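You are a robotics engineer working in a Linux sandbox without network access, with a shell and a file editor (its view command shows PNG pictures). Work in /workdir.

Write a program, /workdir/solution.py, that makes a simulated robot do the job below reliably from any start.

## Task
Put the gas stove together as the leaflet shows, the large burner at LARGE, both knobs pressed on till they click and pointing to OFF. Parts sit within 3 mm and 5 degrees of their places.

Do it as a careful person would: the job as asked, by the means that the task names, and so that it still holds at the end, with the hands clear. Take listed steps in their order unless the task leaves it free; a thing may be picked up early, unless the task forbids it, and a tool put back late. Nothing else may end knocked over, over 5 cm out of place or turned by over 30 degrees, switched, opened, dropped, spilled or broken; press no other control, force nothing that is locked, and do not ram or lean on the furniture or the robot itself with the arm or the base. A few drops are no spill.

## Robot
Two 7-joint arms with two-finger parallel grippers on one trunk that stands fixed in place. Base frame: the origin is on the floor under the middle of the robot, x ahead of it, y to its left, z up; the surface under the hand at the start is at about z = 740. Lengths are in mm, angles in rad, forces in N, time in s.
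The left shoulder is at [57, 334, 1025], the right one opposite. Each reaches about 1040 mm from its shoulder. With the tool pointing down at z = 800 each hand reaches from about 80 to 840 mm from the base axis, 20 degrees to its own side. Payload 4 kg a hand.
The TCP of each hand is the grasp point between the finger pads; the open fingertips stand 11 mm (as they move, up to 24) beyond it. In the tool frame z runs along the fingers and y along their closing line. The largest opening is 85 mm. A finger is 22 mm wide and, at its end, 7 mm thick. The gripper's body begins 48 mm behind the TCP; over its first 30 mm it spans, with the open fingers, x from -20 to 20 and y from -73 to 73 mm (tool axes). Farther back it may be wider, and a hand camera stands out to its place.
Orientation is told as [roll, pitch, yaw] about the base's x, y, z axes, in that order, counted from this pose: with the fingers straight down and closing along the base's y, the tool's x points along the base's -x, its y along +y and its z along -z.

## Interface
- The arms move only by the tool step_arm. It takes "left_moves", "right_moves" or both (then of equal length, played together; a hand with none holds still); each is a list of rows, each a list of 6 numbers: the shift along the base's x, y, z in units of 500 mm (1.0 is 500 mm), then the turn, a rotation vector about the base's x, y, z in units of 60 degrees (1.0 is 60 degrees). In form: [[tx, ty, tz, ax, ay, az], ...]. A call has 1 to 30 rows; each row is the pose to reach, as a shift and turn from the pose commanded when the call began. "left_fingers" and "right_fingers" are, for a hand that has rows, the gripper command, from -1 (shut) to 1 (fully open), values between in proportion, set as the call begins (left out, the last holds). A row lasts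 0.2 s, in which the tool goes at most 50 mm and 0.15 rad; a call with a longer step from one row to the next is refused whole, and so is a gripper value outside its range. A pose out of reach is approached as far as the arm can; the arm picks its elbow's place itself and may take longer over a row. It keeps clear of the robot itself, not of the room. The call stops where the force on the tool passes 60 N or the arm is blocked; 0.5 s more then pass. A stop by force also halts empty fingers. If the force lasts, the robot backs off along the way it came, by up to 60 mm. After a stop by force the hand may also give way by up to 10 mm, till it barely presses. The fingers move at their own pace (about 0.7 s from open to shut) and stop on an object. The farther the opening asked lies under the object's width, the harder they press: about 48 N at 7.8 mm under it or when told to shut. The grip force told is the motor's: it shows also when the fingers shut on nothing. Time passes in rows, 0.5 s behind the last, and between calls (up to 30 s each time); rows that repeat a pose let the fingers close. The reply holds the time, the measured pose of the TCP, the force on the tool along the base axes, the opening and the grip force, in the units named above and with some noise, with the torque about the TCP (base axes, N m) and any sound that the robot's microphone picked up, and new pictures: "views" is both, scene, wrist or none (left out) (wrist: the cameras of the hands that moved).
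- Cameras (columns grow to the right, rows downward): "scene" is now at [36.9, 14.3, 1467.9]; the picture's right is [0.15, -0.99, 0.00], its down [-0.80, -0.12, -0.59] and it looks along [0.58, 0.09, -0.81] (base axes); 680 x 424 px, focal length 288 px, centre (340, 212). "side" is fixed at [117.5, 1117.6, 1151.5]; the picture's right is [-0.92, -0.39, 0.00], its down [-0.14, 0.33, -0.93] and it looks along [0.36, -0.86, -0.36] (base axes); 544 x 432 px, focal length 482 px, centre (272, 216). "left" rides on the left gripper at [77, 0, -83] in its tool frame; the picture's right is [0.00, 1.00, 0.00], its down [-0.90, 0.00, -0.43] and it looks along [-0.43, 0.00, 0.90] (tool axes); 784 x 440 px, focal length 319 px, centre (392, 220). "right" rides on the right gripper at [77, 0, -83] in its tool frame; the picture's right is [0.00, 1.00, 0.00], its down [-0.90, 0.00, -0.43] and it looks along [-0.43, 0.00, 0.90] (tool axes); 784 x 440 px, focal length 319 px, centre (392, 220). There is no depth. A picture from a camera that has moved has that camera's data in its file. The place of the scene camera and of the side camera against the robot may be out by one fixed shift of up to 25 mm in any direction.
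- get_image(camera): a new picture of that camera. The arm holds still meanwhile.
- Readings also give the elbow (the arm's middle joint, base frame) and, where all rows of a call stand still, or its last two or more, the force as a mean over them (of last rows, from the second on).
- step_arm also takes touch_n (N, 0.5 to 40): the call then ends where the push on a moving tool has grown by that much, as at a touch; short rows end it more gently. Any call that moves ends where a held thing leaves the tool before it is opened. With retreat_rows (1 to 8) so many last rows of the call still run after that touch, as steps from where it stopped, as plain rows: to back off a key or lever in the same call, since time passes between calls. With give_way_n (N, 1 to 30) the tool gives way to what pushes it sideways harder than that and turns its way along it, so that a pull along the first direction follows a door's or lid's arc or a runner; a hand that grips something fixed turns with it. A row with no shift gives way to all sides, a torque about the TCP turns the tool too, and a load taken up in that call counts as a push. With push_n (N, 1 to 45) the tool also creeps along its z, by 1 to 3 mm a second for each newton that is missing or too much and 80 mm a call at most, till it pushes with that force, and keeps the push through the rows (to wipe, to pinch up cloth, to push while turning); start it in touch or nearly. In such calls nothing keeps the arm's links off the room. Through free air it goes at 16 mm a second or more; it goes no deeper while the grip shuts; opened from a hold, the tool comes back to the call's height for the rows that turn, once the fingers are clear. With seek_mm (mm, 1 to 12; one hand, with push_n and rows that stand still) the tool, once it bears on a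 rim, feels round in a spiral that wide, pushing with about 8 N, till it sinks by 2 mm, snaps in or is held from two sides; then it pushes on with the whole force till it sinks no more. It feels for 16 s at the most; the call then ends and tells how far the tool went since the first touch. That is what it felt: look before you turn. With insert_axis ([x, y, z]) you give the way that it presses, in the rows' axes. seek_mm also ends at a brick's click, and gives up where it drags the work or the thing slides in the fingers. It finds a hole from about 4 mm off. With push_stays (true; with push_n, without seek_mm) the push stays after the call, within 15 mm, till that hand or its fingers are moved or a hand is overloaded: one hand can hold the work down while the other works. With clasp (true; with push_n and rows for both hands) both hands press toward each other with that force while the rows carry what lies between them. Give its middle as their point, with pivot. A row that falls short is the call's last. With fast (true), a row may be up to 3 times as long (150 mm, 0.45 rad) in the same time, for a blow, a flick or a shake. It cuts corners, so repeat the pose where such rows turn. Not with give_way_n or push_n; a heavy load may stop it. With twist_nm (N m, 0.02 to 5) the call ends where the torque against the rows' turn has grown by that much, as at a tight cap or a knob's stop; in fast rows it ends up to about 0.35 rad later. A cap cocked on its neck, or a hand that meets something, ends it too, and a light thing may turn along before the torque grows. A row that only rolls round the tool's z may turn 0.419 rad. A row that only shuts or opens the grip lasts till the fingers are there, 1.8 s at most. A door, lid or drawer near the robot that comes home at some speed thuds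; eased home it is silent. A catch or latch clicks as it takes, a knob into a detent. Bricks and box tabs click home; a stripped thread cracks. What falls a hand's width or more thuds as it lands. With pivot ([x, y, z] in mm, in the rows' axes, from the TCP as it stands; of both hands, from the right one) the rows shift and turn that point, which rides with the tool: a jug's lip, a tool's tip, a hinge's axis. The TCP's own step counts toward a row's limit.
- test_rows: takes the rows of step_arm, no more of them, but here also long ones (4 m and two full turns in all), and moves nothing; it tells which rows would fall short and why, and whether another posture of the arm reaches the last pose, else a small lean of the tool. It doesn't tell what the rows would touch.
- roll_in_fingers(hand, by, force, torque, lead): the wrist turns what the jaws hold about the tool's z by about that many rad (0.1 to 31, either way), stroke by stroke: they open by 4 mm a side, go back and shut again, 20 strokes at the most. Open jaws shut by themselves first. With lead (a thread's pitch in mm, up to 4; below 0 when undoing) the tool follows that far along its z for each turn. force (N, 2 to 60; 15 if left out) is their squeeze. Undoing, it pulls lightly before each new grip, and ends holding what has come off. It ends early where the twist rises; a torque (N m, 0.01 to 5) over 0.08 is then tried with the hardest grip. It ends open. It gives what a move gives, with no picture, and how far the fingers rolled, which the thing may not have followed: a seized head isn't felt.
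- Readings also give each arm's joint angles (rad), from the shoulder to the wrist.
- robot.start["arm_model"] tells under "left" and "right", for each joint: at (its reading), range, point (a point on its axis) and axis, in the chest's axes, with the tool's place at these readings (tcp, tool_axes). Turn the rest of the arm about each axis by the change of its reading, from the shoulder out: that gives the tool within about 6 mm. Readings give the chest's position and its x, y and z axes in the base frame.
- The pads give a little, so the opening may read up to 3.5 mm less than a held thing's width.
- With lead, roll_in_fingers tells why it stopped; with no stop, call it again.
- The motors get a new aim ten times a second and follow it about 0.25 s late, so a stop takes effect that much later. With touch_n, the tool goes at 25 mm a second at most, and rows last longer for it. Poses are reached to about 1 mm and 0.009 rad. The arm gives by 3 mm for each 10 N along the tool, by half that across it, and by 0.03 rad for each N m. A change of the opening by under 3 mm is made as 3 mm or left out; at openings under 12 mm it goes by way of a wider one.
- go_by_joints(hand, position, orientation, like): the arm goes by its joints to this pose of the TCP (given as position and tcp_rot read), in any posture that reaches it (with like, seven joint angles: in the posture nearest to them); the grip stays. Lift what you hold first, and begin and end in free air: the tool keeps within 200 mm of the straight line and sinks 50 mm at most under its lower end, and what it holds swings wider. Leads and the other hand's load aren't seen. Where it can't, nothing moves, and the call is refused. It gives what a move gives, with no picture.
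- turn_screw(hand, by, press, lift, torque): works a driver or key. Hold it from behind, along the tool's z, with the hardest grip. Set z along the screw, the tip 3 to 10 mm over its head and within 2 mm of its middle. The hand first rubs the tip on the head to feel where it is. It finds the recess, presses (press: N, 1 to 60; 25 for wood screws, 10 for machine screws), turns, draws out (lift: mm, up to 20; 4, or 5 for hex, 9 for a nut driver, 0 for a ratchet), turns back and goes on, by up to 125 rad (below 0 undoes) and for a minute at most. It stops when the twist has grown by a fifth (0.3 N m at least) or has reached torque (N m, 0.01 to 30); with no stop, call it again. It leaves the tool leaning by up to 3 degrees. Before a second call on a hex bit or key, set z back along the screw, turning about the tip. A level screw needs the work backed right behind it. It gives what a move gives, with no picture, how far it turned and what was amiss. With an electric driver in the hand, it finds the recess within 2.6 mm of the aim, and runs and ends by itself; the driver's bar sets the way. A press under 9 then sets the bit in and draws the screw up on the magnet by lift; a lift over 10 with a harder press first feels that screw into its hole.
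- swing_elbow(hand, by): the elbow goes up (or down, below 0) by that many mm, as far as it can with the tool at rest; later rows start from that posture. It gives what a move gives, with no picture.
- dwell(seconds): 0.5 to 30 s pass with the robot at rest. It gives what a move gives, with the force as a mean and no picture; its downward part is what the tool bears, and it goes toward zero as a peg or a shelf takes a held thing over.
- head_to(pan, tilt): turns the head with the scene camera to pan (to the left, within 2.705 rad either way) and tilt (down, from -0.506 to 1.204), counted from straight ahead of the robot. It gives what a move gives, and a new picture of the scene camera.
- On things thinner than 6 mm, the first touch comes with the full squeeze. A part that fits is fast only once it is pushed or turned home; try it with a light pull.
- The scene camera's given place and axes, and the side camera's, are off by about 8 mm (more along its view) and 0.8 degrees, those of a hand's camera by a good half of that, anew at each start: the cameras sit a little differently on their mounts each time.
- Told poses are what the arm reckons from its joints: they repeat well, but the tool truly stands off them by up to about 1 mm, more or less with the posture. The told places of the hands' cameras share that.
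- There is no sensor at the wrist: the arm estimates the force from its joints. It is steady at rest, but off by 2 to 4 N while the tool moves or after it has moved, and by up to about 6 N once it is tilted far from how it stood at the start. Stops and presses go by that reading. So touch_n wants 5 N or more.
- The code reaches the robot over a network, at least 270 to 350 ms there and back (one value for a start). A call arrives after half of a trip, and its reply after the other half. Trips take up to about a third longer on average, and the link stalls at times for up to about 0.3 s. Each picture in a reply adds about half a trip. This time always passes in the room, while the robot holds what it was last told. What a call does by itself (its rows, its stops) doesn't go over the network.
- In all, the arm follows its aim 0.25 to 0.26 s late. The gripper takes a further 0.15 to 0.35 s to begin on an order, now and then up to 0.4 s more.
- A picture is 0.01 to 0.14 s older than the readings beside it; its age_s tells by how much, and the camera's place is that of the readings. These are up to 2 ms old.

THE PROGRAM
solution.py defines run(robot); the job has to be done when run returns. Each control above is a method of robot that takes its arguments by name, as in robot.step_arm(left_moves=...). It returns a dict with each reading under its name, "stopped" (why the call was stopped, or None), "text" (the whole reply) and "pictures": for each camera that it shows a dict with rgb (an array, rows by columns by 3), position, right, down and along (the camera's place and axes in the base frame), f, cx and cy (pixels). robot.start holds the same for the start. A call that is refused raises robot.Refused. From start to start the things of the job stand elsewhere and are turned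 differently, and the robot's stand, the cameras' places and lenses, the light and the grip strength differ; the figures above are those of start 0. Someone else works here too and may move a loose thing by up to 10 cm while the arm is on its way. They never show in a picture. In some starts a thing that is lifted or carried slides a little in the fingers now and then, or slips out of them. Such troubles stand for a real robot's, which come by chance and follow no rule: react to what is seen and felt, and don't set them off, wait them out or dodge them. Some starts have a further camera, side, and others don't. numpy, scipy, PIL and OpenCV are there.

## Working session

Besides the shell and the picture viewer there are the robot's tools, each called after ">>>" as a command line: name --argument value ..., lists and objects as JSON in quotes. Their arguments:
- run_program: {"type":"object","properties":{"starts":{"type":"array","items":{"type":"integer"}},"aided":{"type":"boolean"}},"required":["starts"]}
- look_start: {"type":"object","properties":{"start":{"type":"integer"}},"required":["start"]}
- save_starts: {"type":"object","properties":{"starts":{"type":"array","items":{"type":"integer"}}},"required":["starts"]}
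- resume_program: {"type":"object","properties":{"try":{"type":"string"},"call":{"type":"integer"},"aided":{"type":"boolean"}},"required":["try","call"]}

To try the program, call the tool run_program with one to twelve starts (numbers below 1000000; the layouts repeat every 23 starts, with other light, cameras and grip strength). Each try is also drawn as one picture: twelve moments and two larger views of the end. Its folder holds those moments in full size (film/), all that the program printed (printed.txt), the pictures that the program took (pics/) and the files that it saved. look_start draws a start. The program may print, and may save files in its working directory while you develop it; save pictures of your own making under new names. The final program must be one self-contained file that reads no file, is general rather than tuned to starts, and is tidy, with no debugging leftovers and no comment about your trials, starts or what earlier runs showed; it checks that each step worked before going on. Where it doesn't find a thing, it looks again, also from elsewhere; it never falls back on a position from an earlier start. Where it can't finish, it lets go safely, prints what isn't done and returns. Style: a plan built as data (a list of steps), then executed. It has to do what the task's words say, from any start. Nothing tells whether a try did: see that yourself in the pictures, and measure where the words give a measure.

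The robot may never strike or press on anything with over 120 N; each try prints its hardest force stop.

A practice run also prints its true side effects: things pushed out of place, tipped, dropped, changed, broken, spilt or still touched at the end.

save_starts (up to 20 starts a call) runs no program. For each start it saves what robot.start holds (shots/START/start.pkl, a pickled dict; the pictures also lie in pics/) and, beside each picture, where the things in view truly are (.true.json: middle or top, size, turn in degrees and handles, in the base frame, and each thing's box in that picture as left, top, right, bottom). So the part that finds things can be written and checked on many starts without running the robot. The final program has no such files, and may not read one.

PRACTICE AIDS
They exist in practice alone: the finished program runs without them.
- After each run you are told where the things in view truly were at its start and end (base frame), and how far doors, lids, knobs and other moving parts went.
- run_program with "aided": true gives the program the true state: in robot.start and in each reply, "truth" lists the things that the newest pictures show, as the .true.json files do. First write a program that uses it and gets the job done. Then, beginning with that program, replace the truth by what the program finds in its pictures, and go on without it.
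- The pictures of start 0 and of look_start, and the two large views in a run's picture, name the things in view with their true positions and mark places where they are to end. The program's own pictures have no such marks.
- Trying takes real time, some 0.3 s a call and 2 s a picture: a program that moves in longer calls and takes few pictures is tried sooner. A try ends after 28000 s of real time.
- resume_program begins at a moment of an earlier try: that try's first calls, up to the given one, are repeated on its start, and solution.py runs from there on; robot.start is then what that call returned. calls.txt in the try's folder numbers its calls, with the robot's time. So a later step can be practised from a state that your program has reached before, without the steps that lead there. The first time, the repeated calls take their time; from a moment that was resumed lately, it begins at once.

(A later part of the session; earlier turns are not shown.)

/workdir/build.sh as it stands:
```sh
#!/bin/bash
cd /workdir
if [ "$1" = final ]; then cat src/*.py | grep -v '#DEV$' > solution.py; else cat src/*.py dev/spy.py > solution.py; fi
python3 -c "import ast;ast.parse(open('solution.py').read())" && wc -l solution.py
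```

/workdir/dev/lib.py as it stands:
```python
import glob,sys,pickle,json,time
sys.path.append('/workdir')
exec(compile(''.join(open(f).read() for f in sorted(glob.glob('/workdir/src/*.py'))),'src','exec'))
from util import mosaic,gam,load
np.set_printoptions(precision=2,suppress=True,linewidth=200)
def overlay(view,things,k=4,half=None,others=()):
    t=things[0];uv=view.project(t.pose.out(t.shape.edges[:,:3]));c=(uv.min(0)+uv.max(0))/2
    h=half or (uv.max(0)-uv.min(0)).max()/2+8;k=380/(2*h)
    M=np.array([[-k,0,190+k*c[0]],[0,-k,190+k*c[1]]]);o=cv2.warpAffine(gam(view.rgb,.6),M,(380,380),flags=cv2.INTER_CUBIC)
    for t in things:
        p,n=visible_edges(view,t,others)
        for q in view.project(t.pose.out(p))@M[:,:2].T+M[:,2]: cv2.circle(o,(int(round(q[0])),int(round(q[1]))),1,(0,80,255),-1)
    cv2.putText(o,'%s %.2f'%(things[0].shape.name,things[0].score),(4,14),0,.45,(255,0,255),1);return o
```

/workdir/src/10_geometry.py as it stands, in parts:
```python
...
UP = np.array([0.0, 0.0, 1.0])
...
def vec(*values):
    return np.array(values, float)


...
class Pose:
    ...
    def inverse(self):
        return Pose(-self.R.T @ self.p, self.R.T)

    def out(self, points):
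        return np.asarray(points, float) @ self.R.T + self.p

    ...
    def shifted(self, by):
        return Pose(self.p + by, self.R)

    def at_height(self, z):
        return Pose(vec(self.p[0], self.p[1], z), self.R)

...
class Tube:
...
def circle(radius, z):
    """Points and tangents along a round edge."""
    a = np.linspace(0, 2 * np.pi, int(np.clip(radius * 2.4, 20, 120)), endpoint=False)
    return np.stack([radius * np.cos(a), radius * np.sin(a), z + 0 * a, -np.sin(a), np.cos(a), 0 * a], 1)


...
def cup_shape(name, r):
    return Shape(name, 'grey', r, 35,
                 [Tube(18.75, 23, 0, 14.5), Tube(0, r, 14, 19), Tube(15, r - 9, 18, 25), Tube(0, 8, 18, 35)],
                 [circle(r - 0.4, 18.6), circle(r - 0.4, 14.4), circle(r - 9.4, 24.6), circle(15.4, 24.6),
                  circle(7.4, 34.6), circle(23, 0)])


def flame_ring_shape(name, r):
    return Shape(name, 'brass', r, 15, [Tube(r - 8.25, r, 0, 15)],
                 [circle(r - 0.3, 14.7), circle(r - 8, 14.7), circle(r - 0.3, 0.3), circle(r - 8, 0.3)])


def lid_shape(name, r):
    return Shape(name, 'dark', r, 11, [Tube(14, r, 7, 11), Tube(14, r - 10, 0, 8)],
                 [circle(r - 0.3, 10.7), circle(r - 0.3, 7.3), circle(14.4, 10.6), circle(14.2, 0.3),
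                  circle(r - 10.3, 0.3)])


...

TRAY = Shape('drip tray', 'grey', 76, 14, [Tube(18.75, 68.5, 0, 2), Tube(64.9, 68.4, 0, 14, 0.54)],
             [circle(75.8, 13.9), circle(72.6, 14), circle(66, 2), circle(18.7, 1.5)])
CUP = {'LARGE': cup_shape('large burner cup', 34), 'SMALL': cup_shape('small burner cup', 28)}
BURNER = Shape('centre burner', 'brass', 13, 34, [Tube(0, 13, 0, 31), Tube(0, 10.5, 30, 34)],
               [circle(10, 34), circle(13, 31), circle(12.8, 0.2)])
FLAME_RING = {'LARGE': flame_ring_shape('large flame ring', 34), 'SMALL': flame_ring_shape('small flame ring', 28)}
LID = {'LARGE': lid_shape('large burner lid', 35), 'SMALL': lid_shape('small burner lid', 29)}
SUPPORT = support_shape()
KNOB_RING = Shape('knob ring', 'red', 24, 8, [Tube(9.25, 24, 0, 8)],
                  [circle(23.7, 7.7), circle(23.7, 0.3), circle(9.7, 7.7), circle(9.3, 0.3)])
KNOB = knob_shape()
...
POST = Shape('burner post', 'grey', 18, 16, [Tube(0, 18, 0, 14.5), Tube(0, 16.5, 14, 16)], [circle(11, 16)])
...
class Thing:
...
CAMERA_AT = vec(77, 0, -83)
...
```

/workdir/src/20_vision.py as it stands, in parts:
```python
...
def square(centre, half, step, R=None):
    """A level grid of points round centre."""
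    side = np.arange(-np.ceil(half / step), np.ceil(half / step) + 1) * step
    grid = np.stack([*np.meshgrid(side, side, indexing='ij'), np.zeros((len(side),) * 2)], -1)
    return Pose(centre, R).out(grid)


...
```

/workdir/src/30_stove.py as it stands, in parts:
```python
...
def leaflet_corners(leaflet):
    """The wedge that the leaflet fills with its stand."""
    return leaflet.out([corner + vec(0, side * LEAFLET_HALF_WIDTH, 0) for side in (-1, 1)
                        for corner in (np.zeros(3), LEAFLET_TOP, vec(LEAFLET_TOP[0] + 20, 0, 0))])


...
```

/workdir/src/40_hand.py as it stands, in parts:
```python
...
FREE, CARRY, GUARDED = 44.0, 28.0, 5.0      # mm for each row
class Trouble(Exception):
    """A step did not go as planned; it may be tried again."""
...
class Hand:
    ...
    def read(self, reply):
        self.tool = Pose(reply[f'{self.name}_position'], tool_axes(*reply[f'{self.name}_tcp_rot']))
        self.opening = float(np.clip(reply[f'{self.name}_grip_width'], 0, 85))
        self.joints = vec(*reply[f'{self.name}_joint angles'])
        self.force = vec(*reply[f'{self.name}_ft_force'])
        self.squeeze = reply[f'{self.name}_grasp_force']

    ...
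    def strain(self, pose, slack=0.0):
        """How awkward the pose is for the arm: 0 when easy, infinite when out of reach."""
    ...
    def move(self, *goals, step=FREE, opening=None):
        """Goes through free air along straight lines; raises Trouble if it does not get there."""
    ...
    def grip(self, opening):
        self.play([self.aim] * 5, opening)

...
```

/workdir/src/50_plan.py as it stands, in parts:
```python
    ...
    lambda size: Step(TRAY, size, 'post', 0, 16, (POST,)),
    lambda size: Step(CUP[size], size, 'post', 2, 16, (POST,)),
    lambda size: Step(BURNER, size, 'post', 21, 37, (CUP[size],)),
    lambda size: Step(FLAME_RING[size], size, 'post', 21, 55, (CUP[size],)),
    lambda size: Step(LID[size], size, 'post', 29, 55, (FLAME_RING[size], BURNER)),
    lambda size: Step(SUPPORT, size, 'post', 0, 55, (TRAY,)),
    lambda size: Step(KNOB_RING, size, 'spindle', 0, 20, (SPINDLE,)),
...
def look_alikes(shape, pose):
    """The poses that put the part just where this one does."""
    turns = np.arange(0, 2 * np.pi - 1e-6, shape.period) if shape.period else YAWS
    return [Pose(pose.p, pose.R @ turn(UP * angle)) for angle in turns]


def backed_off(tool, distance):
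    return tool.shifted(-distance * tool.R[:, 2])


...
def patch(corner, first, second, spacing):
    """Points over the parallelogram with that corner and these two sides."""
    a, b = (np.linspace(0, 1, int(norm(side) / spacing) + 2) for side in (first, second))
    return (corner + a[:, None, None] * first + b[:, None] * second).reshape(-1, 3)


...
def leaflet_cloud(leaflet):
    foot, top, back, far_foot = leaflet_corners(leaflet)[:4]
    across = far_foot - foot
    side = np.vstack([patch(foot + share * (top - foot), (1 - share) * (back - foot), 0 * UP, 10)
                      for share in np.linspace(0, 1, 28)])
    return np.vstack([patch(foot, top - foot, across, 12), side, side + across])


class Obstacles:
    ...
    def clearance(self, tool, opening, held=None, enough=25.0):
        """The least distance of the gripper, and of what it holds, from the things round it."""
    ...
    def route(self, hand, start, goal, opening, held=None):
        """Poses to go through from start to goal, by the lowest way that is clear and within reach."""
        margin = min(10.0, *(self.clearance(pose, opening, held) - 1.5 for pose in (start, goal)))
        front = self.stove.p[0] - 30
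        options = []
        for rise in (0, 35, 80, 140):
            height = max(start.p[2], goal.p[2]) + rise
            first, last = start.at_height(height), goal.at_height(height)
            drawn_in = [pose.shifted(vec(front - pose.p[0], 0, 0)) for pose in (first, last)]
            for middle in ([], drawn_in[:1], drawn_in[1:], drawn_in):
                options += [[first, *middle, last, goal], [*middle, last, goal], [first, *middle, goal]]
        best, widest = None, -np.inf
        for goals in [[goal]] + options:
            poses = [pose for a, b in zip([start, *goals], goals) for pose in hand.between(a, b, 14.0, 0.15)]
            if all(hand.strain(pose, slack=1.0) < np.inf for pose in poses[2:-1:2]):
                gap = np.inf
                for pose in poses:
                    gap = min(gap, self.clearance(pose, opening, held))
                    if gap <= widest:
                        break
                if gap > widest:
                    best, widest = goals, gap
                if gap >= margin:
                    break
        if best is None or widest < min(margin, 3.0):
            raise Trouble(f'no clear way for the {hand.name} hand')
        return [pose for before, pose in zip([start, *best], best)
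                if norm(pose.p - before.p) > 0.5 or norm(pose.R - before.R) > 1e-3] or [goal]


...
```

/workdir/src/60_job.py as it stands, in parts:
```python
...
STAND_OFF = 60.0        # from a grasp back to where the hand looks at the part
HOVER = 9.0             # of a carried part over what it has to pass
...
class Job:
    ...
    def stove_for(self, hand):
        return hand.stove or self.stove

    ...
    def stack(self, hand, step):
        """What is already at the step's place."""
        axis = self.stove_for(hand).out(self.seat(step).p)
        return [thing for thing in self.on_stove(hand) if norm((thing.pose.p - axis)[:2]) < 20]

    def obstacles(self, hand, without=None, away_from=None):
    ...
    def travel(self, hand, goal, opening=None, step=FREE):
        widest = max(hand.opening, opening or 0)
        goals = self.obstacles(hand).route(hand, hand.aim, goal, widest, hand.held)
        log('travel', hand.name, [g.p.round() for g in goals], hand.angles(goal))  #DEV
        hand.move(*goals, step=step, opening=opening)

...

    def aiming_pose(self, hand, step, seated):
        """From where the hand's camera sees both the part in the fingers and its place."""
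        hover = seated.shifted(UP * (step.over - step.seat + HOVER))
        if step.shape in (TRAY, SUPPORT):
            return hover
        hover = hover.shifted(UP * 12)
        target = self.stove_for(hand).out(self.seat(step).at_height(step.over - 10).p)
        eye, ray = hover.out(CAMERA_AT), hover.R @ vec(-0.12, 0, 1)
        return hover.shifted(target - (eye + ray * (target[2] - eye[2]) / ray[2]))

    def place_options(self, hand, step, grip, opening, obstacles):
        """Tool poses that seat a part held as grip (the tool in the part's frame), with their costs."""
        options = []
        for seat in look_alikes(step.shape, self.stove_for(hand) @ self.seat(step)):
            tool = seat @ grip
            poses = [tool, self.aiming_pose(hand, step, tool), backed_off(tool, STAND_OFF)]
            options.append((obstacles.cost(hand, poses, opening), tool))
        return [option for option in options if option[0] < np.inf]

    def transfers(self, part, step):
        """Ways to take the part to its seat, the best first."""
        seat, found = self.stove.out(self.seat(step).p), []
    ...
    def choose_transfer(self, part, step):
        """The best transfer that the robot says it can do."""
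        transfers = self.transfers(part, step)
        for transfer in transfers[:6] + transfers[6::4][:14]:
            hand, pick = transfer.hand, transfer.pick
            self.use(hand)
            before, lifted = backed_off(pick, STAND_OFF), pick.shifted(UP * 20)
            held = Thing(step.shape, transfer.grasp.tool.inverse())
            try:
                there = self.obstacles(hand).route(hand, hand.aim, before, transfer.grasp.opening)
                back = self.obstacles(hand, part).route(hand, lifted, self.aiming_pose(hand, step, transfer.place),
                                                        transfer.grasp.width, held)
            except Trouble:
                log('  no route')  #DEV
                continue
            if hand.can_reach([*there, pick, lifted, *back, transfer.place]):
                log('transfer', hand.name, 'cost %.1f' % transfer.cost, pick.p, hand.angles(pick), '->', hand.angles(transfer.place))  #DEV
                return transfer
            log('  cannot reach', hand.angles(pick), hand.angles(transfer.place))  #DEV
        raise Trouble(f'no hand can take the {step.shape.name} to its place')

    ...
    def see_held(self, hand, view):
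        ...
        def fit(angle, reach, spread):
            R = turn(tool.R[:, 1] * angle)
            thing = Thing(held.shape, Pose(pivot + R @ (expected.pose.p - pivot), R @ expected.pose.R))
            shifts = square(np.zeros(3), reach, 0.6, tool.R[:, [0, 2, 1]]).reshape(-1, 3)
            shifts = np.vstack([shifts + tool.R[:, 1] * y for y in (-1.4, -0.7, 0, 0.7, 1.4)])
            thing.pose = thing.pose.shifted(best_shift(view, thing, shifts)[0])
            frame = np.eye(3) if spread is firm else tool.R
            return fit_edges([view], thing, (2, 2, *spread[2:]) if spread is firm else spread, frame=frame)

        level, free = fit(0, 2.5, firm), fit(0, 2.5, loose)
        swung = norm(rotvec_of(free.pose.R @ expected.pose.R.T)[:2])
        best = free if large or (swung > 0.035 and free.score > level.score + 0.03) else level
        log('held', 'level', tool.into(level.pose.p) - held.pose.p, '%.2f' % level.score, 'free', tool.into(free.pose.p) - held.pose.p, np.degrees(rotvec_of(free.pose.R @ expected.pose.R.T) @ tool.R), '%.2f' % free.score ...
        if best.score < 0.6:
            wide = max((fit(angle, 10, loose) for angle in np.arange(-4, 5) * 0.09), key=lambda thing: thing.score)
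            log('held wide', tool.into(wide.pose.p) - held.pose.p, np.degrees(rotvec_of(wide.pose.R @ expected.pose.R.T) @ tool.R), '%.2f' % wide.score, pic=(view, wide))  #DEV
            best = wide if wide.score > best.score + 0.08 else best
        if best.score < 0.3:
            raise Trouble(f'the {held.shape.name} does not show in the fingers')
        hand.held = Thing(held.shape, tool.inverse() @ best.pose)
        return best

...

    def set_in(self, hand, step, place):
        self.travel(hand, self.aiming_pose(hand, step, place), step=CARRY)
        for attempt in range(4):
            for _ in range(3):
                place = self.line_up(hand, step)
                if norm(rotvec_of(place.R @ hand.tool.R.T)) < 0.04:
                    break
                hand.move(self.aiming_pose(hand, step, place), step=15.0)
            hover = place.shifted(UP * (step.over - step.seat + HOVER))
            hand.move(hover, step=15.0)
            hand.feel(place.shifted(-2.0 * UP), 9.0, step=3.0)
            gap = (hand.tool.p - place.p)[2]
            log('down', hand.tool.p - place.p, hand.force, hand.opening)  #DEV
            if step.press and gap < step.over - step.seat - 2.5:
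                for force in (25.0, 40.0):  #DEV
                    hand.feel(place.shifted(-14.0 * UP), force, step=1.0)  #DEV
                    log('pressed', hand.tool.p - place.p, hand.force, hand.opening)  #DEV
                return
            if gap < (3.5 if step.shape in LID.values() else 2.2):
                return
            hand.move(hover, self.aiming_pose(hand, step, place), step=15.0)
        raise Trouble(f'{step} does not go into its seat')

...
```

View /workdir/pics/m.png

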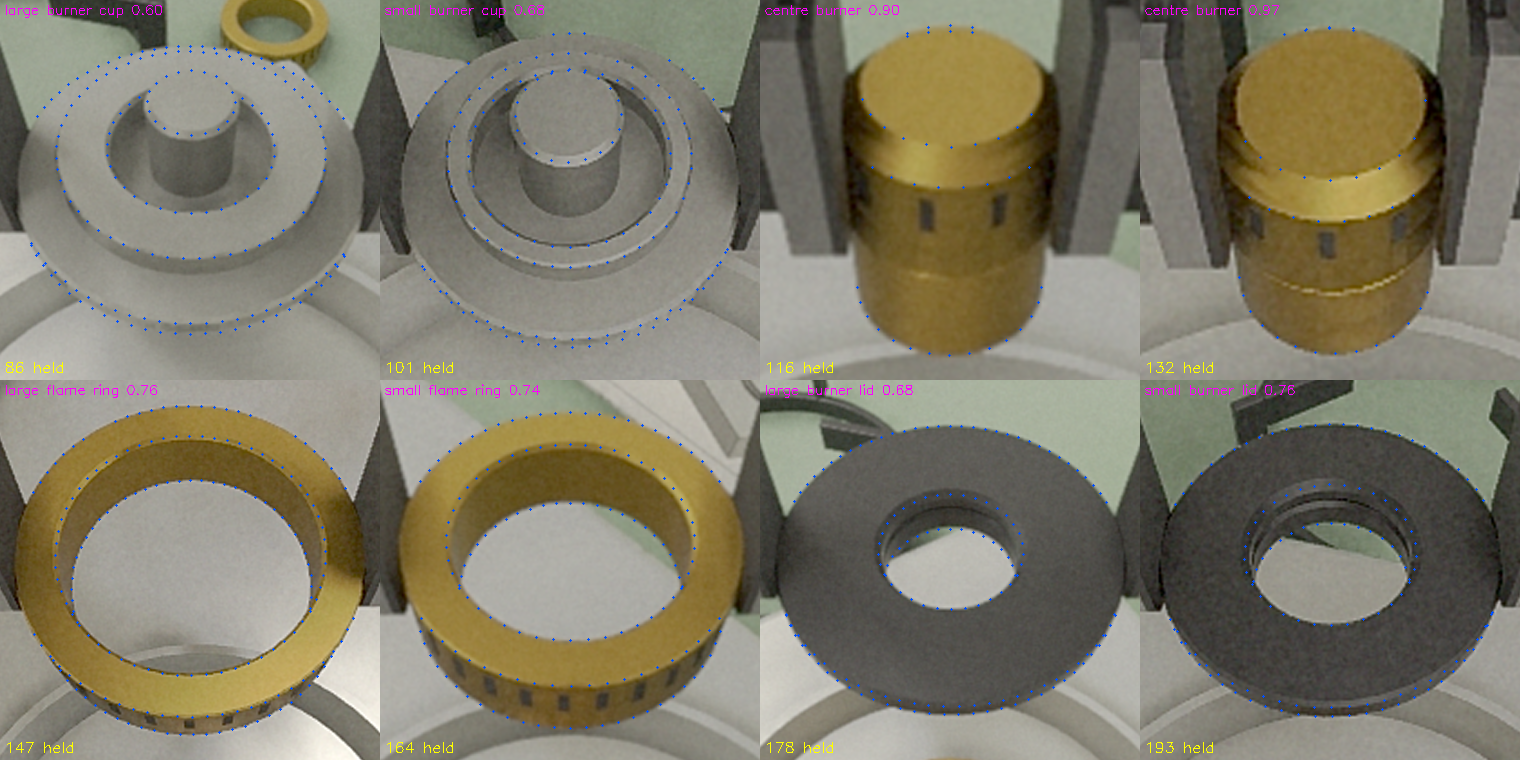

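```bash
cd /workdir && python3 - <<'E'
def sub(p,*pairs):
    s=open(p).read()
    for a,b in pairs:
        assert s.count(a)==1,(p,a,s.count(a))
        s=s.replace(a,b)
    open(p,'w').write(s)
sub('src/10_geometry.py',
("""                 [circle(r - 0.4, 18.6), circle(r - 0.4, 14.4), circle(r - 9.4, 24.6), circle(15.4, 24.6),
                  circle(7.4, 34.6), circle(23, 0)])""","""                 [circle(r - 0.4, 18.6), circle(r - 0.6, 14.5), circle(r - 9.4, 24.9), circle(15.45, 24.8),
                  circle(7.9, 34.6), circle(22.7, 0.3)])"""),
("[Tube(r - 8.25, r, 0, 15)],\n                 [circle(r - 0.3, 14.7), circle(r - 8, 14.7), circle(r - 0.3, 0.3), circle(r - 8, 0.3)])",
 "[Tube(r - 8.4, r, 0, 15)],\n                 [circle(r - 0.2, 14.7), circle(r - 8.3, 14.2), circle(r - 0.25, 0.4), circle(r - 8.3, 0.9)])"),
("""[Tube(14, r, 7, 11), Tube(14, r - 10, 0, 8)],
                 [circle(r - 0.3, 10.7), circle(r - 0.3, 7.3), circle(14.4, 10.6), circle(14.2, 0.3),""",
"""[Tube(13.7, r, 6, 11), Tube(13.7, r - 10, 0, 7)],
                 [circle(r - 0.15, 10.7), circle(r - 0.35, 6.6), circle(13.75, 10.2), circle(13.85, 1.3),"""),
("""[Tube(18.75, 68.5, 0, 2), Tube(64.9, 68.4, 0, 14, 0.54)],
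             [circle(75.8, 13.9), circle(72.6, 14), circle(66, 2), circle(18.7, 1.5)])""",
"""[Tube(18.6, 68.5, 0, 3), Tube(64.4, 68.1, 0, 14, 0.57)],
             [circle(75.9, 13.9), circle(72.7, 13.95), circle(65.75, 3), circle(18.5, 3)])"""),
("[circle(10, 34), circle(13, 31), circle(12.8, 0.2)]","[circle(9.9, 34), circle(12.8, 30.7), circle(12.75, 0.1)]"),
("""[Tube(9.25, 24, 0, 8)],
                  [circle(23.7, 7.7), circle(23.7, 0.3), circle(9.7, 7.7), circle(9.3, 0.3)])""",
"""[Tube(9.1, 24, 0, 8)],
                  [circle(23.75, 7.7), circle(23.65, 0.5), circle(9.25, 7.3), circle(9.2, 0.9)])"""))
sub('src/50_plan.py',
("'post', 2, 16, (POST,))","'post', 3, 16, (POST,))"),
("'post', 21, 37,","'post', 22, 38,"),("'post', 21, 55,","'post', 22, 56,"),("'post', 29, 55,","'post', 31, 56,"),("'post', 0, 55,","'post', 0, 56,"),
("""    foot, top, back, far_foot = leaflet_corners(leaflet)[:4]
    across = far_foot - foot
    side = np.vstack([patch(foot + share * (top - foot), (1 - share) * (back - foot), 0 * UP, 10)
                      for share in np.linspace(0, 1, 28)])
    return np.vstack([patch(foot, top - foot, across, 12), side, side + across])
""","""    \"\"\"Points on the leaning sheet and on the plate that it stands on.\"\"\"
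    foot, top, back, far_foot = leaflet_corners(leaflet)[:4]
    rims = [patch(end + 3 * UP, side - foot, 0 * UP, 5) for end in (foot, far_foot) for side in (top, back)]
    return np.vstack([patch(foot, top - foot, far_foot - foot, 12), *rims])
"""),
("""        margin = min(10.0, *(self.clearance(pose, opening, held) - 1.5 for pose in (start, goal)))
""","""        at_start, at_goal = (self.clearance(pose, opening, held) for pose in (start, goal))
        if at_goal < 1.0:
            raise Trouble(f'no room for the {hand.name} hand')
        margin = min(10.0, at_start - 1.5, at_goal - 1.5)
"""))
sub('src/60_job.py',
("""    def aiming_pose(self, hand, step, seated):
""","""    def aiming_pose(self, hand, step, seated, held, opening, obstacles):
"""),
("""        hover = hover.shifted(UP * 12)
        target = self.stove_for(hand).out(self.seat(step).at_height(step.over - 10).p)
        eye, ray = hover.out(CAMERA_AT), hover.R @ vec(-0.12, 0, 1)
        return hover.shifted(target - (eye + ray * (target[2] - eye[2]) / ray[2]))
""","""        target = self.stove_for(hand).out(self.seat(step).at_height(step.over - 10).p)
        for rise in (12, 35, 55, 75):
            eye, ray = hover.out(CAMERA_AT) + UP * rise, hover.R @ vec(-0.12, 0, 1)
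            pose = hover.shifted(UP * rise + target - (eye + ray * (target[2] - eye[2]) / ray[2]))
            if obstacles.clearance(pose, opening, held) > 14:
                break
        return pose
"""),
("""    def place_options(self, hand, step, grip, opening, obstacles):
        \"\"\"Tool poses that seat a part held as grip (the tool in the part's frame), with their costs.\"\"\"
        options = []
        for seat in look_alikes(step.shape, self.stove_for(hand) @ self.seat(step)):
            tool = seat @ grip
            poses = [tool, self.aiming_pose(hand, step, tool), backed_off(tool, STAND_OFF)]
            options.append((obstacles.cost(hand, poses, opening), tool))
        return [option for option in options if option[0] < np.inf]
""","""    def place_options(self, hand, step, grip, opening, obstacles):
        \"\"\"Tool poses that seat a part held as grip (the tool in the part's frame), with their costs.\"\"\"
        options, held = [], Thing(step.shape, grip.inverse())
        for seat in look_alikes(step.shape, self.stove_for(hand) @ self.seat(step)):
            tool = seat @ grip
            if hand.strain(tool) < np.inf:
                aiming = self.aiming_pose(hand, step, tool, held, opening, obstacles)
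                cost = obstacles.cost(hand, [tool, aiming, backed_off(tool, STAND_OFF)], opening)
                options.append((cost + (aiming.p[2] - tool.p[2] - step.over + step.seat - HOVER) / 40, tool))
        return [option for option in options if option[0] < np.inf]
"""),
("""                back = self.obstacles(hand, part).route(hand, lifted, self.aiming_pose(hand, step, transfer.place),
                                                        transfer.grasp.width, held)
""","""                obstacles, width = self.obstacles(hand, part), transfer.grasp.width
                aiming = self.aiming_pose(hand, step, transfer.place, held, width, obstacles)
                back = obstacles.route(hand, lifted, aiming, width, held)
"""),
("""    def set_in(self, hand, step, place):
        self.travel(hand, self.aiming_pose(hand, step, place), step=CARRY)
""","""    def aim(self, hand, step, place, pace):
        pose = self.aiming_pose(hand, step, place, hand.held, hand.opening, self.obstacles(hand))
        self.travel(hand, pose, step=pace)

    def set_in(self, hand, step, place):
        self.aim(hand, step, place, CARRY)
"""),
("""                hand.move(self.aiming_pose(hand, step, place), step=15.0)
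            hover = place.shifted(UP * (step.over - step.seat + HOVER))
            hand.move(hover, step=15.0)
""","""                self.aim(hand, step, place, 15.0)
            hover = place.shifted(UP * (step.over - step.seat + HOVER))
            hand.move(hover.at_height(max(hover.p[2], hand.aim.p[2])), hover, step=15.0)
"""),
("""            hand.move(hover, self.aiming_pose(hand, step, place), step=15.0)
""","""            hand.move(hover, step=10.0)
            self.aim(hand, step, place, 15.0)
"""),
("if gap < (3.5 if step.shape in LID.values() else 2.2):","if gap < 2.2:"),
("""            shifts = square(np.zeros(3), reach, 0.6, tool.R[:, [0, 2, 1]]).reshape(-1, 3)
            shifts = np.vstack([shifts + tool.R[:, 1] * y for y in (-1.4, -0.7, 0, 0.7, 1.4)])
""","""            shifts = np.stack(np.meshgrid(*(np.arange(-r, r + 0.1, 0.7) for r in reach)), -1).reshape(-1, 3) @ tool.R.T
"""),
("level, free = fit(0, 2.5, firm), fit(0, 2.5, loose)","near = (17.5, 2.8, 3.5) if held.shape is TRAY else (2.8, 1.4, 2.8)\n        level, free = fit(0, near, firm), fit(0, near, loose)"),
("fit(angle, 10, loose) for angle in np.arange(-4, 5) * 0.09","fit(angle, (max(near[0], 9.8), 0.7, 9.8), loose) for angle in np.arange(-7, 8) * 0.09"),
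)
E
./build.sh
```

```text
1608 solution.py
```

>>> run_program --starts '[0,1,2]'

```text
start 0: the program ran to its end; ended at 266 s after 121 calls; force stops 0; side effects: none; picture: runs/010_start0/film.png
truly, at the start (base frame, mm): gas stove middle [509.0, 102.0, 785.0], turned -87.0 degrees; drip tray middle [376.0, 486.0, 747.0], turned -92.0 degrees; large burner cup middle [400.0, 628.0, 757.0], turned -108.0 degrees; large flame ring middle [482.0, -455.0, 747.0], turned -86.0 degrees; centre burner middle [736.0, 430.0, 757.0], turned 128.0 degrees; pan support middle [580.0, 484.0, 773.0], turned -89.0 degrees; large burner lid middle [574.0, 713.0, 745.0], turned 147.0 degrees; knob ring middle [577.0, 609.0, 744.0], turned -96.0 degrees; drip tray middle [418.0, -269.0, 747.0], turned -82.0 degrees; small burner cup middle [366.0, -443.0, 757.0], turned -152.0 degrees; small flame ring middle [446.0, 729.0, 747.0], turned 17.0 degrees; centre burner middle [857.0, -116.0, 757.0], turned 90.0 degrees; pan support middle [629.0, -308.0, 773.0], turned -90.0 degrees; small burner lid middle [590.0, -511.0, 745.0], turned 155.0 degrees; knob ring middle [907.0, -290.0, 744.0], turned 50.0 degrees; stove knob middle [812.0, 493.0, 754.0], turned -174.0 degrees
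truly, at the end (base frame, mm): gas stove middle [509.0, 102.0, 785.0], turned -87.0 degrees; drip tray middle [520.0, 237.0, 817.0], turned -88.0 degrees; large burner cup middle [519.0, 237.0, 830.0], turned -104.0 degrees; large flame ring middle [482.0, -455.0, 747.0], turned -86.0 degrees; centre burner middle [519.0, 237.0, 849.0], turned 132.0 degrees; pan support middle [580.0, 484.0, 773.0], turned -89.0 degrees; large burner lid middle [574.0, 713.0, 745.0], turned 147.0 degrees; knob ring middle [577.0, 609.0, 744.0], turned -96.0 degrees; drip tray middle [535.0, -31.0, 817.0], turned -78.0 degrees; small burner cup middle [536.0, -32.0, 830.0], turned -148.0 degrees; small flame ring middle [446.0, 729.0, 747.0], turned 17.0 degrees; centre burner middle [857.0, -116.0, 757.0], turned 90.0 degrees; pan support middle [629.0, -308.0, 773.0], turned -90.0 degrees; small burner lid middle [590.0, -511.0, 745.0], turned 155.0 degrees; knob ring middle [907.0, -290.0, 744.0], turned 50.0 degrees; stove knob middle [812.0, 493.0, 754.0], turned -174.0 degrees
Fitting the centre burner at SMALL: no hand can take the centre burner to its place.
Fitting the centre burner at SMALL: no hand can take the centre burner to its place.
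Fitting the centre burner at SMALL: no hand can take the centre burner to its place.
Fitting the centre burner at SMALL: no hand can take the centre burner to its place.
Fitting the centre burner at SMALL: no hand can take the centre burner to its place.
Fitting the centre burner at SMALL: no hand can take the centre burner to its place.
Stopped: the centre burner at SMALL failed 6 times.
Not done: the centre burner at SMALL, the large flame ring at LARGE, the small flame ring at SMALL, the large burner lid at LARGE, the small burner lid at SMALL, the pan support at LARGE, the pan support at SMALL, the knob ring at LARGE, the knob ring at SMALL, the knob at LARGE, the knob at SMALL.

start 1: the program ran to its end; ended at 817 s after 361 calls; force stops 0; side effects: none; picture: runs/010_start1/film.png
truly, at the start (base frame, mm): gas stove middle [452.0, -117.0, 785.0], turned -90.0 degrees; drip tray middle [361.0, 311.0, 747.0], turned 168.0 degrees; large burner cup middle [549.0, 532.0, 757.0], turned 106.0 degrees; large flame ring middle [407.0, -700.0, 747.0], turned 85.0 degrees; centre burner middle [715.0, 332.0, 757.0], turned 110.0 degrees; pan support middle [561.0, 292.0, 773.0], turned -97.0 degrees; large burner lid middle [565.0, 435.0, 745.0], turned -90.0 degrees; knob ring middle [702.0, 206.0, 744.0], turned 13.0 degrees; drip tray middle [324.0, -517.0, 747.0], turned 90.0 degrees; small burner cup middle [304.0, -723.0, 757.0], turned -75.0 degrees; small flame ring middle [374.0, 459.0, 747.0], turned -85.0 degrees; centre burner middle [689.0, -444.0, 757.0], turned 106.0 degrees; pan support middle [564.0, -488.0, 773.0], turned -91.0 degrees; small burner lid middle [600.0, -630.0, 745.0], turned -166.0 degrees; knob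 ring middle [513.0, -736.0, 744.0], turned -142.0 degrees; stove knob middle [684.0, 518.0, 754.0], turned 37.0 degrees
truly, at the end (base frame, mm): gas stove middle [452.0, -117.0, 785.0], turned -90.0 degrees; drip tray middle [470.0, 17.0, 817.0], turned 168.0 degrees; large burner cup middle [471.0, 18.0, 830.0], turned 106.0 degrees; large flame ring middle [471.0, 18.0, 839.0], turned 84.0 degrees; centre burner middle [471.0, 17.0, 849.0], turned 109.0 degrees; pan support middle [470.0, 17.0, 843.0], turned -90.0 degrees; large burner lid middle [472.0, 17.0, 846.0], turned -90.0 degrees; knob ring middle [327.0, -57.0, 814.0], turned 13.0 degrees; drip tray middle [468.0, -252.0, 817.0], turned 93.0 degrees; small burner cup middle [470.0, -252.0, 830.0], turned -75.0 degrees; small flame ring middle [469.0, -252.0, 839.0], turned -70.0 degrees; centre burner middle [470.0, -252.0, 849.0], turned 105.0 degrees; pan support middle [467.0, -251.0, 843.0], turned -91.0 degrees; small burner lid middle [469.0, -251.0, 846.0], turned -167.0 degrees; knob ring middle [326.0, -177.0, 814.0], turned -137.0 degrees; stove knob middle [327.0, -56.0, 832.0], turned -89.0 degrees
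Fitting the knob ring at SMALL: the fingers did not close on the knob ring.
Fitting the knob ring at SMALL: the fingers did not close on the knob ring.
Fitting the knob ring at SMALL: the fingers did not close on the knob ring.
The stove is put together.

start 2: the program ran to its end; ended at 645 s after 299 calls; force stops 0; side effects: none; picture: runs/010_start2/film.png
truly, at the start (base frame, mm): gas stove middle [498.0, 94.0, 785.0], turned -89.0 degrees; drip tray middle [328.0, 486.0, 747.0], turned -88.0 degrees; large burner cup middle [521.0, 626.0, 757.0], turned -23.0 degrees; large flame ring middle [421.0, -428.0, 747.0], turned 53.0 degrees; centre burner middle [781.0, 432.0, 757.0], turned -126.0 degrees; pan support middle [531.0, 467.0, 773.0], turned -88.0 degrees; large burner lid middle [622.0, 621.0, 745.0], turned 0.0 degrees; knob ring middle [428.0, 616.0, 744.0], turned 36.0 degrees; drip tray middle [332.0, -278.0, 747.0], turned -93.0 degrees; small burner cup middle [330.0, -530.0, 757.0], turned -10.0 degrees; small flame ring middle [673.0, 434.0, 747.0], turned -137.0 degrees; centre burner middle [707.0, -223.0, 757.0], turned 30.0 degrees; pan support middle [545.0, -278.0, 773.0], turned -90.0 degrees; small burner lid middle [577.0, -443.0, 745.0], turned 102.0 degrees; knob ring middle [714.0, -304.0, 744.0], turned -112.0 degrees; stove knob middle [740.0, 621.0, 754.0], turned -135.0 degrees
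truly, at the end (base frame, mm): gas stove middle [498.0, 94.0, 785.0], turned -89.0 degrees; drip tray middle [512.0, 230.0, 817.0], turned -85.0 degrees; large burner cup middle [512.0, 229.0, 830.0], turned -21.0 degrees; large flame ring middle [512.0, 229.0, 839.0], turned 25.0 degrees; centre burner middle [512.0, 228.0, 849.0], turned -125.0 degrees; pan support middle [513.0, 230.0, 843.0], turned -88.0 degrees; large burner lid middle [512.0, 229.0, 846.0], turned 2.0 degrees; knob ring middle [372.0, 151.0, 814.0], turned 37.0 degrees; drip tray middle [520.0, -41.0, 817.0], turned -88.0 degrees; small burner cup middle [519.0, -40.0, 830.0], turned -9.0 degrees; small flame ring middle [519.0, -41.0, 839.0], turned -136.0 degrees; centre burner middle [519.0, -40.0, 849.0], turned 31.0 degrees; pan support middle [519.0, -40.0, 843.0], turned -89.0 degrees; small burner lid middle [519.0, -40.0, 846.0], turned 103.0 degrees; knob ring middle [374.0, 31.0, 814.0], turned -111.0 degrees; stove knob middle [371.0, 151.0, 832.0], turned -90.0 degrees
The stove is put together.
```

```bash
cd /workdir && sed -n '/===== the knob ring at SMALL/,$p' runs/010_start1/log.txt | grep -v 'travel\|rest' | cut -c1-250; echo; sed -n '/===== the knob at LARGE/,$p' runs/010_start2/log.txt | grep -v 'travel\|rest' | cut -c1-250; grep -h 'held\|TROUB' runs/010_start0/log.txt | head -8
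```

```text
[263 596s] ===== the knob ring at SMALL
[266 604s] transfer right cost 1.3 [ 513.66 -732.56  766.12] [-0.   -0.13 -2.88] -> [ 0.   -0.14 -2.89]
[268 609s] before grasp [ 1.59 -1.89 -0.07] -0.00 0.90
[271 616s] grip 0.00 27.30 [ 1.85 -0.25  6.65] [-0.1  1.2  5.2]
[273 620s] TROUBLE the fingers did not close on the knob ring
[273 620s] ===== the knob ring at SMALL
[274 620s] transfer right cost 1.1 [ 515.25 -734.45  766.05] [-0.   -0.13 -2.88] -> [ 0.   -0.14 -2.89]
[276 624s] before grasp [ 5.99 -4.94 -0.03] -0.00 0.17
[276 624s]   seen knob ring [ 518.27 -755.45  742.23] 0 0.95 0.92
[278 630s]   seen knob ring [ 517.74 -755.58  742.23] 0 0.97 0.94
[278 630s]   seen knob [ 726.46 -677.75  742.23] 39 0.89 0.73
[279 630s] transfer right cost 1.3 [ 520.51 -754.84  766.12] [ 0.   -0.14 -2.88] -> [ 0.   -0.14 -2.89]
[281 636s] before grasp [ 0.65 -0.01 -0.1 ] 0.00 0.95
[284 642s]    > step_arm stopped in row 1 (right hand): the held thing left the tool; the commanded pose is now the measured one
[284 642s] grip 0.00 28.90 [1.44 0.35 6.67] [ 0.4 -0.6 -1.9]
[286 646s] TROUBLE the fingers did not close on the knob ring
[286 646s] ===== the knob ring at SMALL
[287 646s] transfer right cost 1.1 [ 521.16 -754.85  766.03] [ 0.   -0.13 -2.88] -> [ 0.   -0.14 -2.89]
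[289 650s] before grasp [ 3.65 -0.54 -0.08] 0.00 0.16
[289 650s]   seen knob ring [ 521.77 -771.24  742.23] 0 0.84 0.94
[291 654s]   seen knob ring [ 521.3  -771.17  742.23] 0 0.90 0.96
[292 654s] transfer right cost 1.2 [ 524.07 -770.43  766.12] [ 0.   -0.14 -2.88] -> [ 0.   -0.14 -2.89]
[294 660s] before grasp [ 0.96 -0.08 -0.12] 0.00 0.92
[297 665s]    > step_arm stopped in row 2 (right hand): the held thing left the tool; the commanded pose is now the measured one
[297 665s] grip 0.00 28.60 [ 3.17 -1.59  6.6 ] [ 1.3  1.5 -0.3]
[299 670s] TROUBLE the fingers did not close on the knob ring
[299 670s] ===== the knob ring at SMALL
[300 670s] transfer right cost 1.1 [ 525.03 -770.51  766.  ] [ 0.   -0.13 -2.88] -> [ 0.   -0.14 -2.89]
[302 674s] before grasp [ 4.53 -6.63 -0.01] 0.00 0.22
[302 674s]   seen knob ring [ 525.56 -782.84  742.23] 0 0.78 0.96
[304 678s]   seen knob ring [ 524.73 -783.    742.23] 0 0.82 0.94
[305 678s] transfer right cost 1.2 [ 527.51 -782.26  766.12] [ 0.   -0.14 -2.88] -> [ 0.   -0.14 -2.89]
[307 684s] before grasp [ 0.75  0.03 -0.08] 0.00 0.92
[310 689s] grip 48.00 37.00 [ 0.14 -0.27 -0.14] [ 0.6  0.5 -2.9]
[314 699s] held level [ 0.29 -0.08 -1.17] 0.84 free [-0.13 -0.04 -0.65] [-0.18 -0.64  0.02] 0.85
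[314 699s] guide spindle [ 0.08 -1.06  0.  ] [ 0.08 -1.06  0.  ] 0.83
[316 705s]    > step_arm stopped in row 11 (right hand): touch
[316 705s] down [0.66 0.35 0.89] [-0.2  1.  -0.4] 48.00
[319 710s] check [ 0.53 -1.07  0.07] [-0.03 -0.34 -0.  ] 0.92 firm [ 0.47 -1.09 -0.  ] 0.91
[319 710s] ===== the knob at LARGE
[322 718s] transfer left cost 1.0 [683.91 518.54 766.73] [ 0.   -0.    1.35] -> [ 0.    0.   -0.79]
[324 723s] before grasp [-0.47 -0.27 -0.3 ] 1.33 0.78
[327 730s] grip 37.20 36.70 [ 0.15  0.23 -0.04] [-0.6 -0.3  0.8]
[331 741s] held level [ 0.75  0.13 -1.33] 0.60 free [ 1.23  0.16 -3.38] [-0.08 -3.45 -5.38] 0.83
[331 741s] guide spindle [-0.32  0.06  0.  ] [-0.32  0.06 -8.  ] 0.68
[333 744s] held level [ 0.45  0.23 -0.14] 0.90 free [ 0.53  0.23 -0.34] [ 0.08 -0.12 -0.22] 0.90
[333 744s] guide spindle [-0.02  0.01 -0.  ] [-0.02  0.01 -8.  ] 0.85
[335 749s]    > step_arm stopped in row 7 (left hand): touch
[335 749s] down [-0.73  1.12  5.63] [-1.1  1.2  2.6] 36.90
[336 752s]    > step_arm heard: snap | stopped in row 14 (left hand): touch
[336 752s] pressed [-0.53  1.12  3.33] [-3.1  3.   4.4] 36.90
[337 757s] pressed [-0.33  0.82  2.63] [-8.5 13.2 38.2] 36.40
[340 764s] check [ 0.4   0.07 -1.2 ] [ 2.24 -0.33  1.2 ] 0.79 firm [ 0.2  -0.04 -0.  ] 0.71
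[340 764s] ===== the knob at SMALL
[342 769s] transfer right cost 2.4 [ 723.98 -675.95  768.8 ] [ 0.   -0.13 -0.63] -> [ 0.   -0.14 -1.32]
[344 774s] before grasp [-0.54  1.73  0.07] 1.58 0.76
[347 780s] grip 38.40 36.60 [0.51 0.79 0.42] [ 1.6  0.3 -1.6]
[351 792s] held level [-0.28 -0.29  0.  ] 0.70 free [ 0.19 -0.45 -2.28] [-0.23 -3.95 -2.83] 0.86
[351 792s] guide spindle [ 0.41 -0.32  0.  ] [ 0.41 -0.32 -8.  ] 0.64
[353 794s] held level [-0.37  0.19 -0.25] 0.82 free [-0.34  0.2  -0.51] [-0.12 -0.41 -0.02] 0.84
[353 794s] guide spindle [ 0.36 -0.42  0.  ] [ 0.36 -0.42 -8.  ] 0.70
[355 799s]    > step_arm stopped in row 8 (right hand): touch
[355 799s] down [0.04 0.68 5.29] [ 0.8  0.  -0.2] 38.40
[356 803s]    > step_arm heard: snap | stopped in row 13 (right hand): touch
[356 803s] pressed [-0.36  1.48  2.99] [ 1.5  3.7 -3.4] 38.40
[357 808s] pressed [-0.16  1.08 -2.31] [-6.   1.7 29.7] 38.40
[360 814s] check [ 0.61 -0.44 -0.36] [ 1.67 -1.27  1.56] 0.68 firm [ 0.38 -0.67  0.01] 0.64

[260 555s] ===== the knob at LARGE
[262 559s] transfer left cost 1.6 [737.69 618.19 766.82] [ 0.   -0.14  0.62] -> [ 0.   -0.14  1.34]
[264 564s] before grasp [-0.17  1.12 -0.01] -5.90 0.63
[267 570s] grip 38.80 36.90 [ 0.76  0.52 -0.21] [0.5 0.  2.2]
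[271 581s] held level [ 0.66 -0.33  0.34] 0.68 free [ 0.89 -0.37 -1.8 ] [ 0.09 -4.86 -2.23] 0.85
[271 581s] guide spindle [-0.01  0.35 -0.  ] [-0.01  0.35 -8.  ] 0.85
[273 583s] held level [ 0.46  0.27 -0.11] 0.81 free [ 0.5   0.28 -0.09] [-0.02  0.16  0.17] 0.79
[273 583s] guide spindle [-0.23  0.05 -0.  ] [-0.23  0.05 -8.  ] 0.83
[275 588s]    > step_arm stopped in row 8 (left hand): touch
[275 588s] down [-0.07 -0.97  4.06] [ 0.3 -0.4  3.9] 38.80
[276 591s]    > step_arm heard: snap | stopped in row 14 (left hand): touch
[276 591s] pressed [-0.47 -1.37  1.56] [-1.8 -1.7  2.6] 38.80
[277 595s] pressed [-0.27 -0.97 -0.54] [-6.9 -0.6 34. ] 38.40
[280 601s] check [ 0.27 -0.31  1.25] [ 0.99 -2.05 -3.49] 0.66 firm [ 0.22 -0.03  0.  ] 0.59
[280 601s] ===== the knob at SMALL
[282 604s] transfer right cost 1.2 [ 798.03 -300.65  766.45] [-0.    0.14 -2.99] -> [-0.    0.14 -2.59]
[284 610s] before grasp [ 0.52  0.15 -0.05] -2.35 0.78
[287 616s] grip 37.70 36.60 [ 0.16 -0.22 -0.29] [-1.1  1.4  0.3]
[291 627s] held level [-1.33  0.25  1.98] 0.62 free [-1.31  0.07  2.12] [0.09 1.01 0.88] 0.71
[291 627s] guide spindle [-0.2   0.76 -0.  ] [-0.2   0.76 -8.  ] 0.87
[293 631s] down [ 0.2  -0.38 -1.4 ] [-1.1 -1.1  3. ] 37.70
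[294 634s] pressed [ 0.3  -0.18 -1.8 ] [-5.2 -5.8 23.4] 37.70
[295 636s] pressed [ 0.3  -0.18 -1.8 ] [-5.1 -5.8 23.5] 37.70
[298 641s] check [ 0.35  0.28 -0.39] [-0.28 -0.53  1.48] 0.82 firm [ 0.29  0.43 -0.  ] 0.80
[56 128s] held level [-1.49 -0.85  3.88] 0.54 free [-0.91 -1.78  1.22] [1.49 0.04 0.  ] 0.75
[71 160s] held level [-0.16 -0.05  3.15] 0.72 free [0.09 0.87 0.93] [-1.23  0.19 -0.03] 0.85
[86 192s] held level [ 0.15 -0.04 -0.23] 0.75 free [-0.4  -0.09  0.06] [ 0.05 -0.78  0.  ] 0.72
[101 224s] held level [ 1.08 -0.07  0.5 ] 0.81 free [ 0.83 -0.06  0.57] [ 0.02 -0.48  0.  ] 0.82
[116 256s] held level [-0.01 -0.42  0.46] 1.00 free [ 0.07 -0.46  0.36] [ 0.13  0.04 -0.  ] 1.00
[121 266s] TROUBLE no hand can take the centre burner to its place
[121 266s] TROUBLE no hand can take the centre burner to its place
[121 266s] TROUBLE no hand can take the centre burner to its place
```

View /workdir/runs/010_start2/film.png

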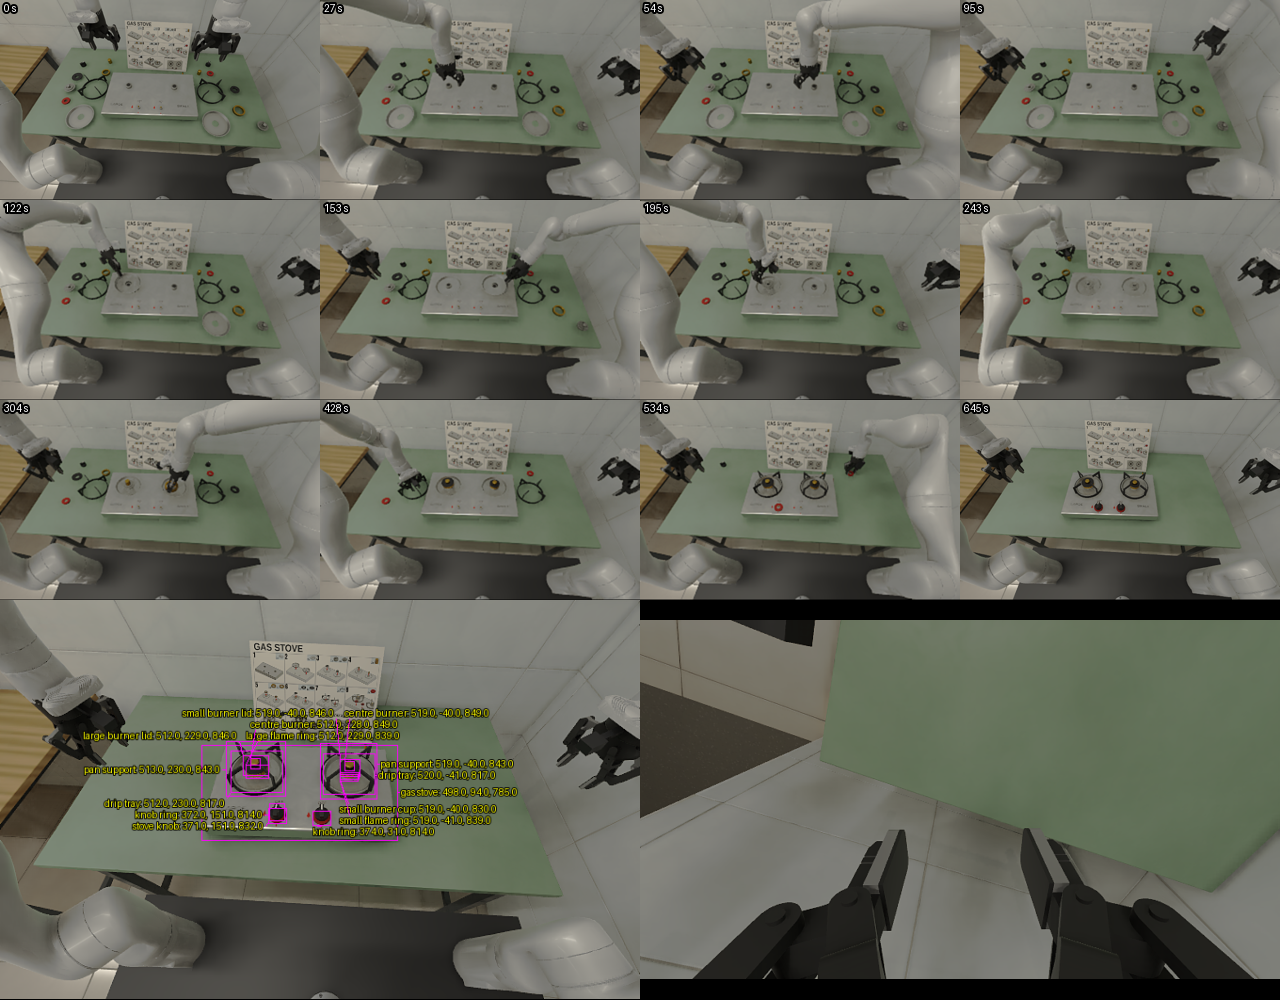

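```bash
cd /workdir && grep calib runs/010*/log.txt; python3 dev/show.py 10.2 260 300 "before grasp,held,check"
```

```text
runs/010_start0/log.txt:[16 32s] calib left [-1.88 -2.02 -5.91] [-0.57 -0.02 -0.16] [526.73 102.75 810.61] 3.34 0.11
runs/010_start0/log.txt:[29 60s] calib right [-2.63  4.34  4.21] [-0.22 -0.07 -0.01] [527.35 102.96 809.36] 3.56 0.24
runs/010_start1/log.txt:[16 47s] calib left [ 4.08 -0.2  -0.09] [-0.15 -0.54  0.27] [ 469.89 -116.82  809.95] -0.43 0.12
runs/010_start1/log.txt:[30 78s] calib right [-7.88  0.27  0.71] [-0.17  0.03  0.41] [ 468.76 -118.43  812.23] -0.73 0.16
runs/010_start2/log.txt:[16 32s] calib left [ 0.54 -1.9   3.33] [-0.06 -0.39  0.05] [516.21  94.69 810.24] 1.59 0.10
runs/010_start2/log.txt:[29 59s] calib right [-2.63  3.5   3.16] [ 0.01 -0.18  0.59] [515.79  94.35 809.88] 1.60 0.13
8
```

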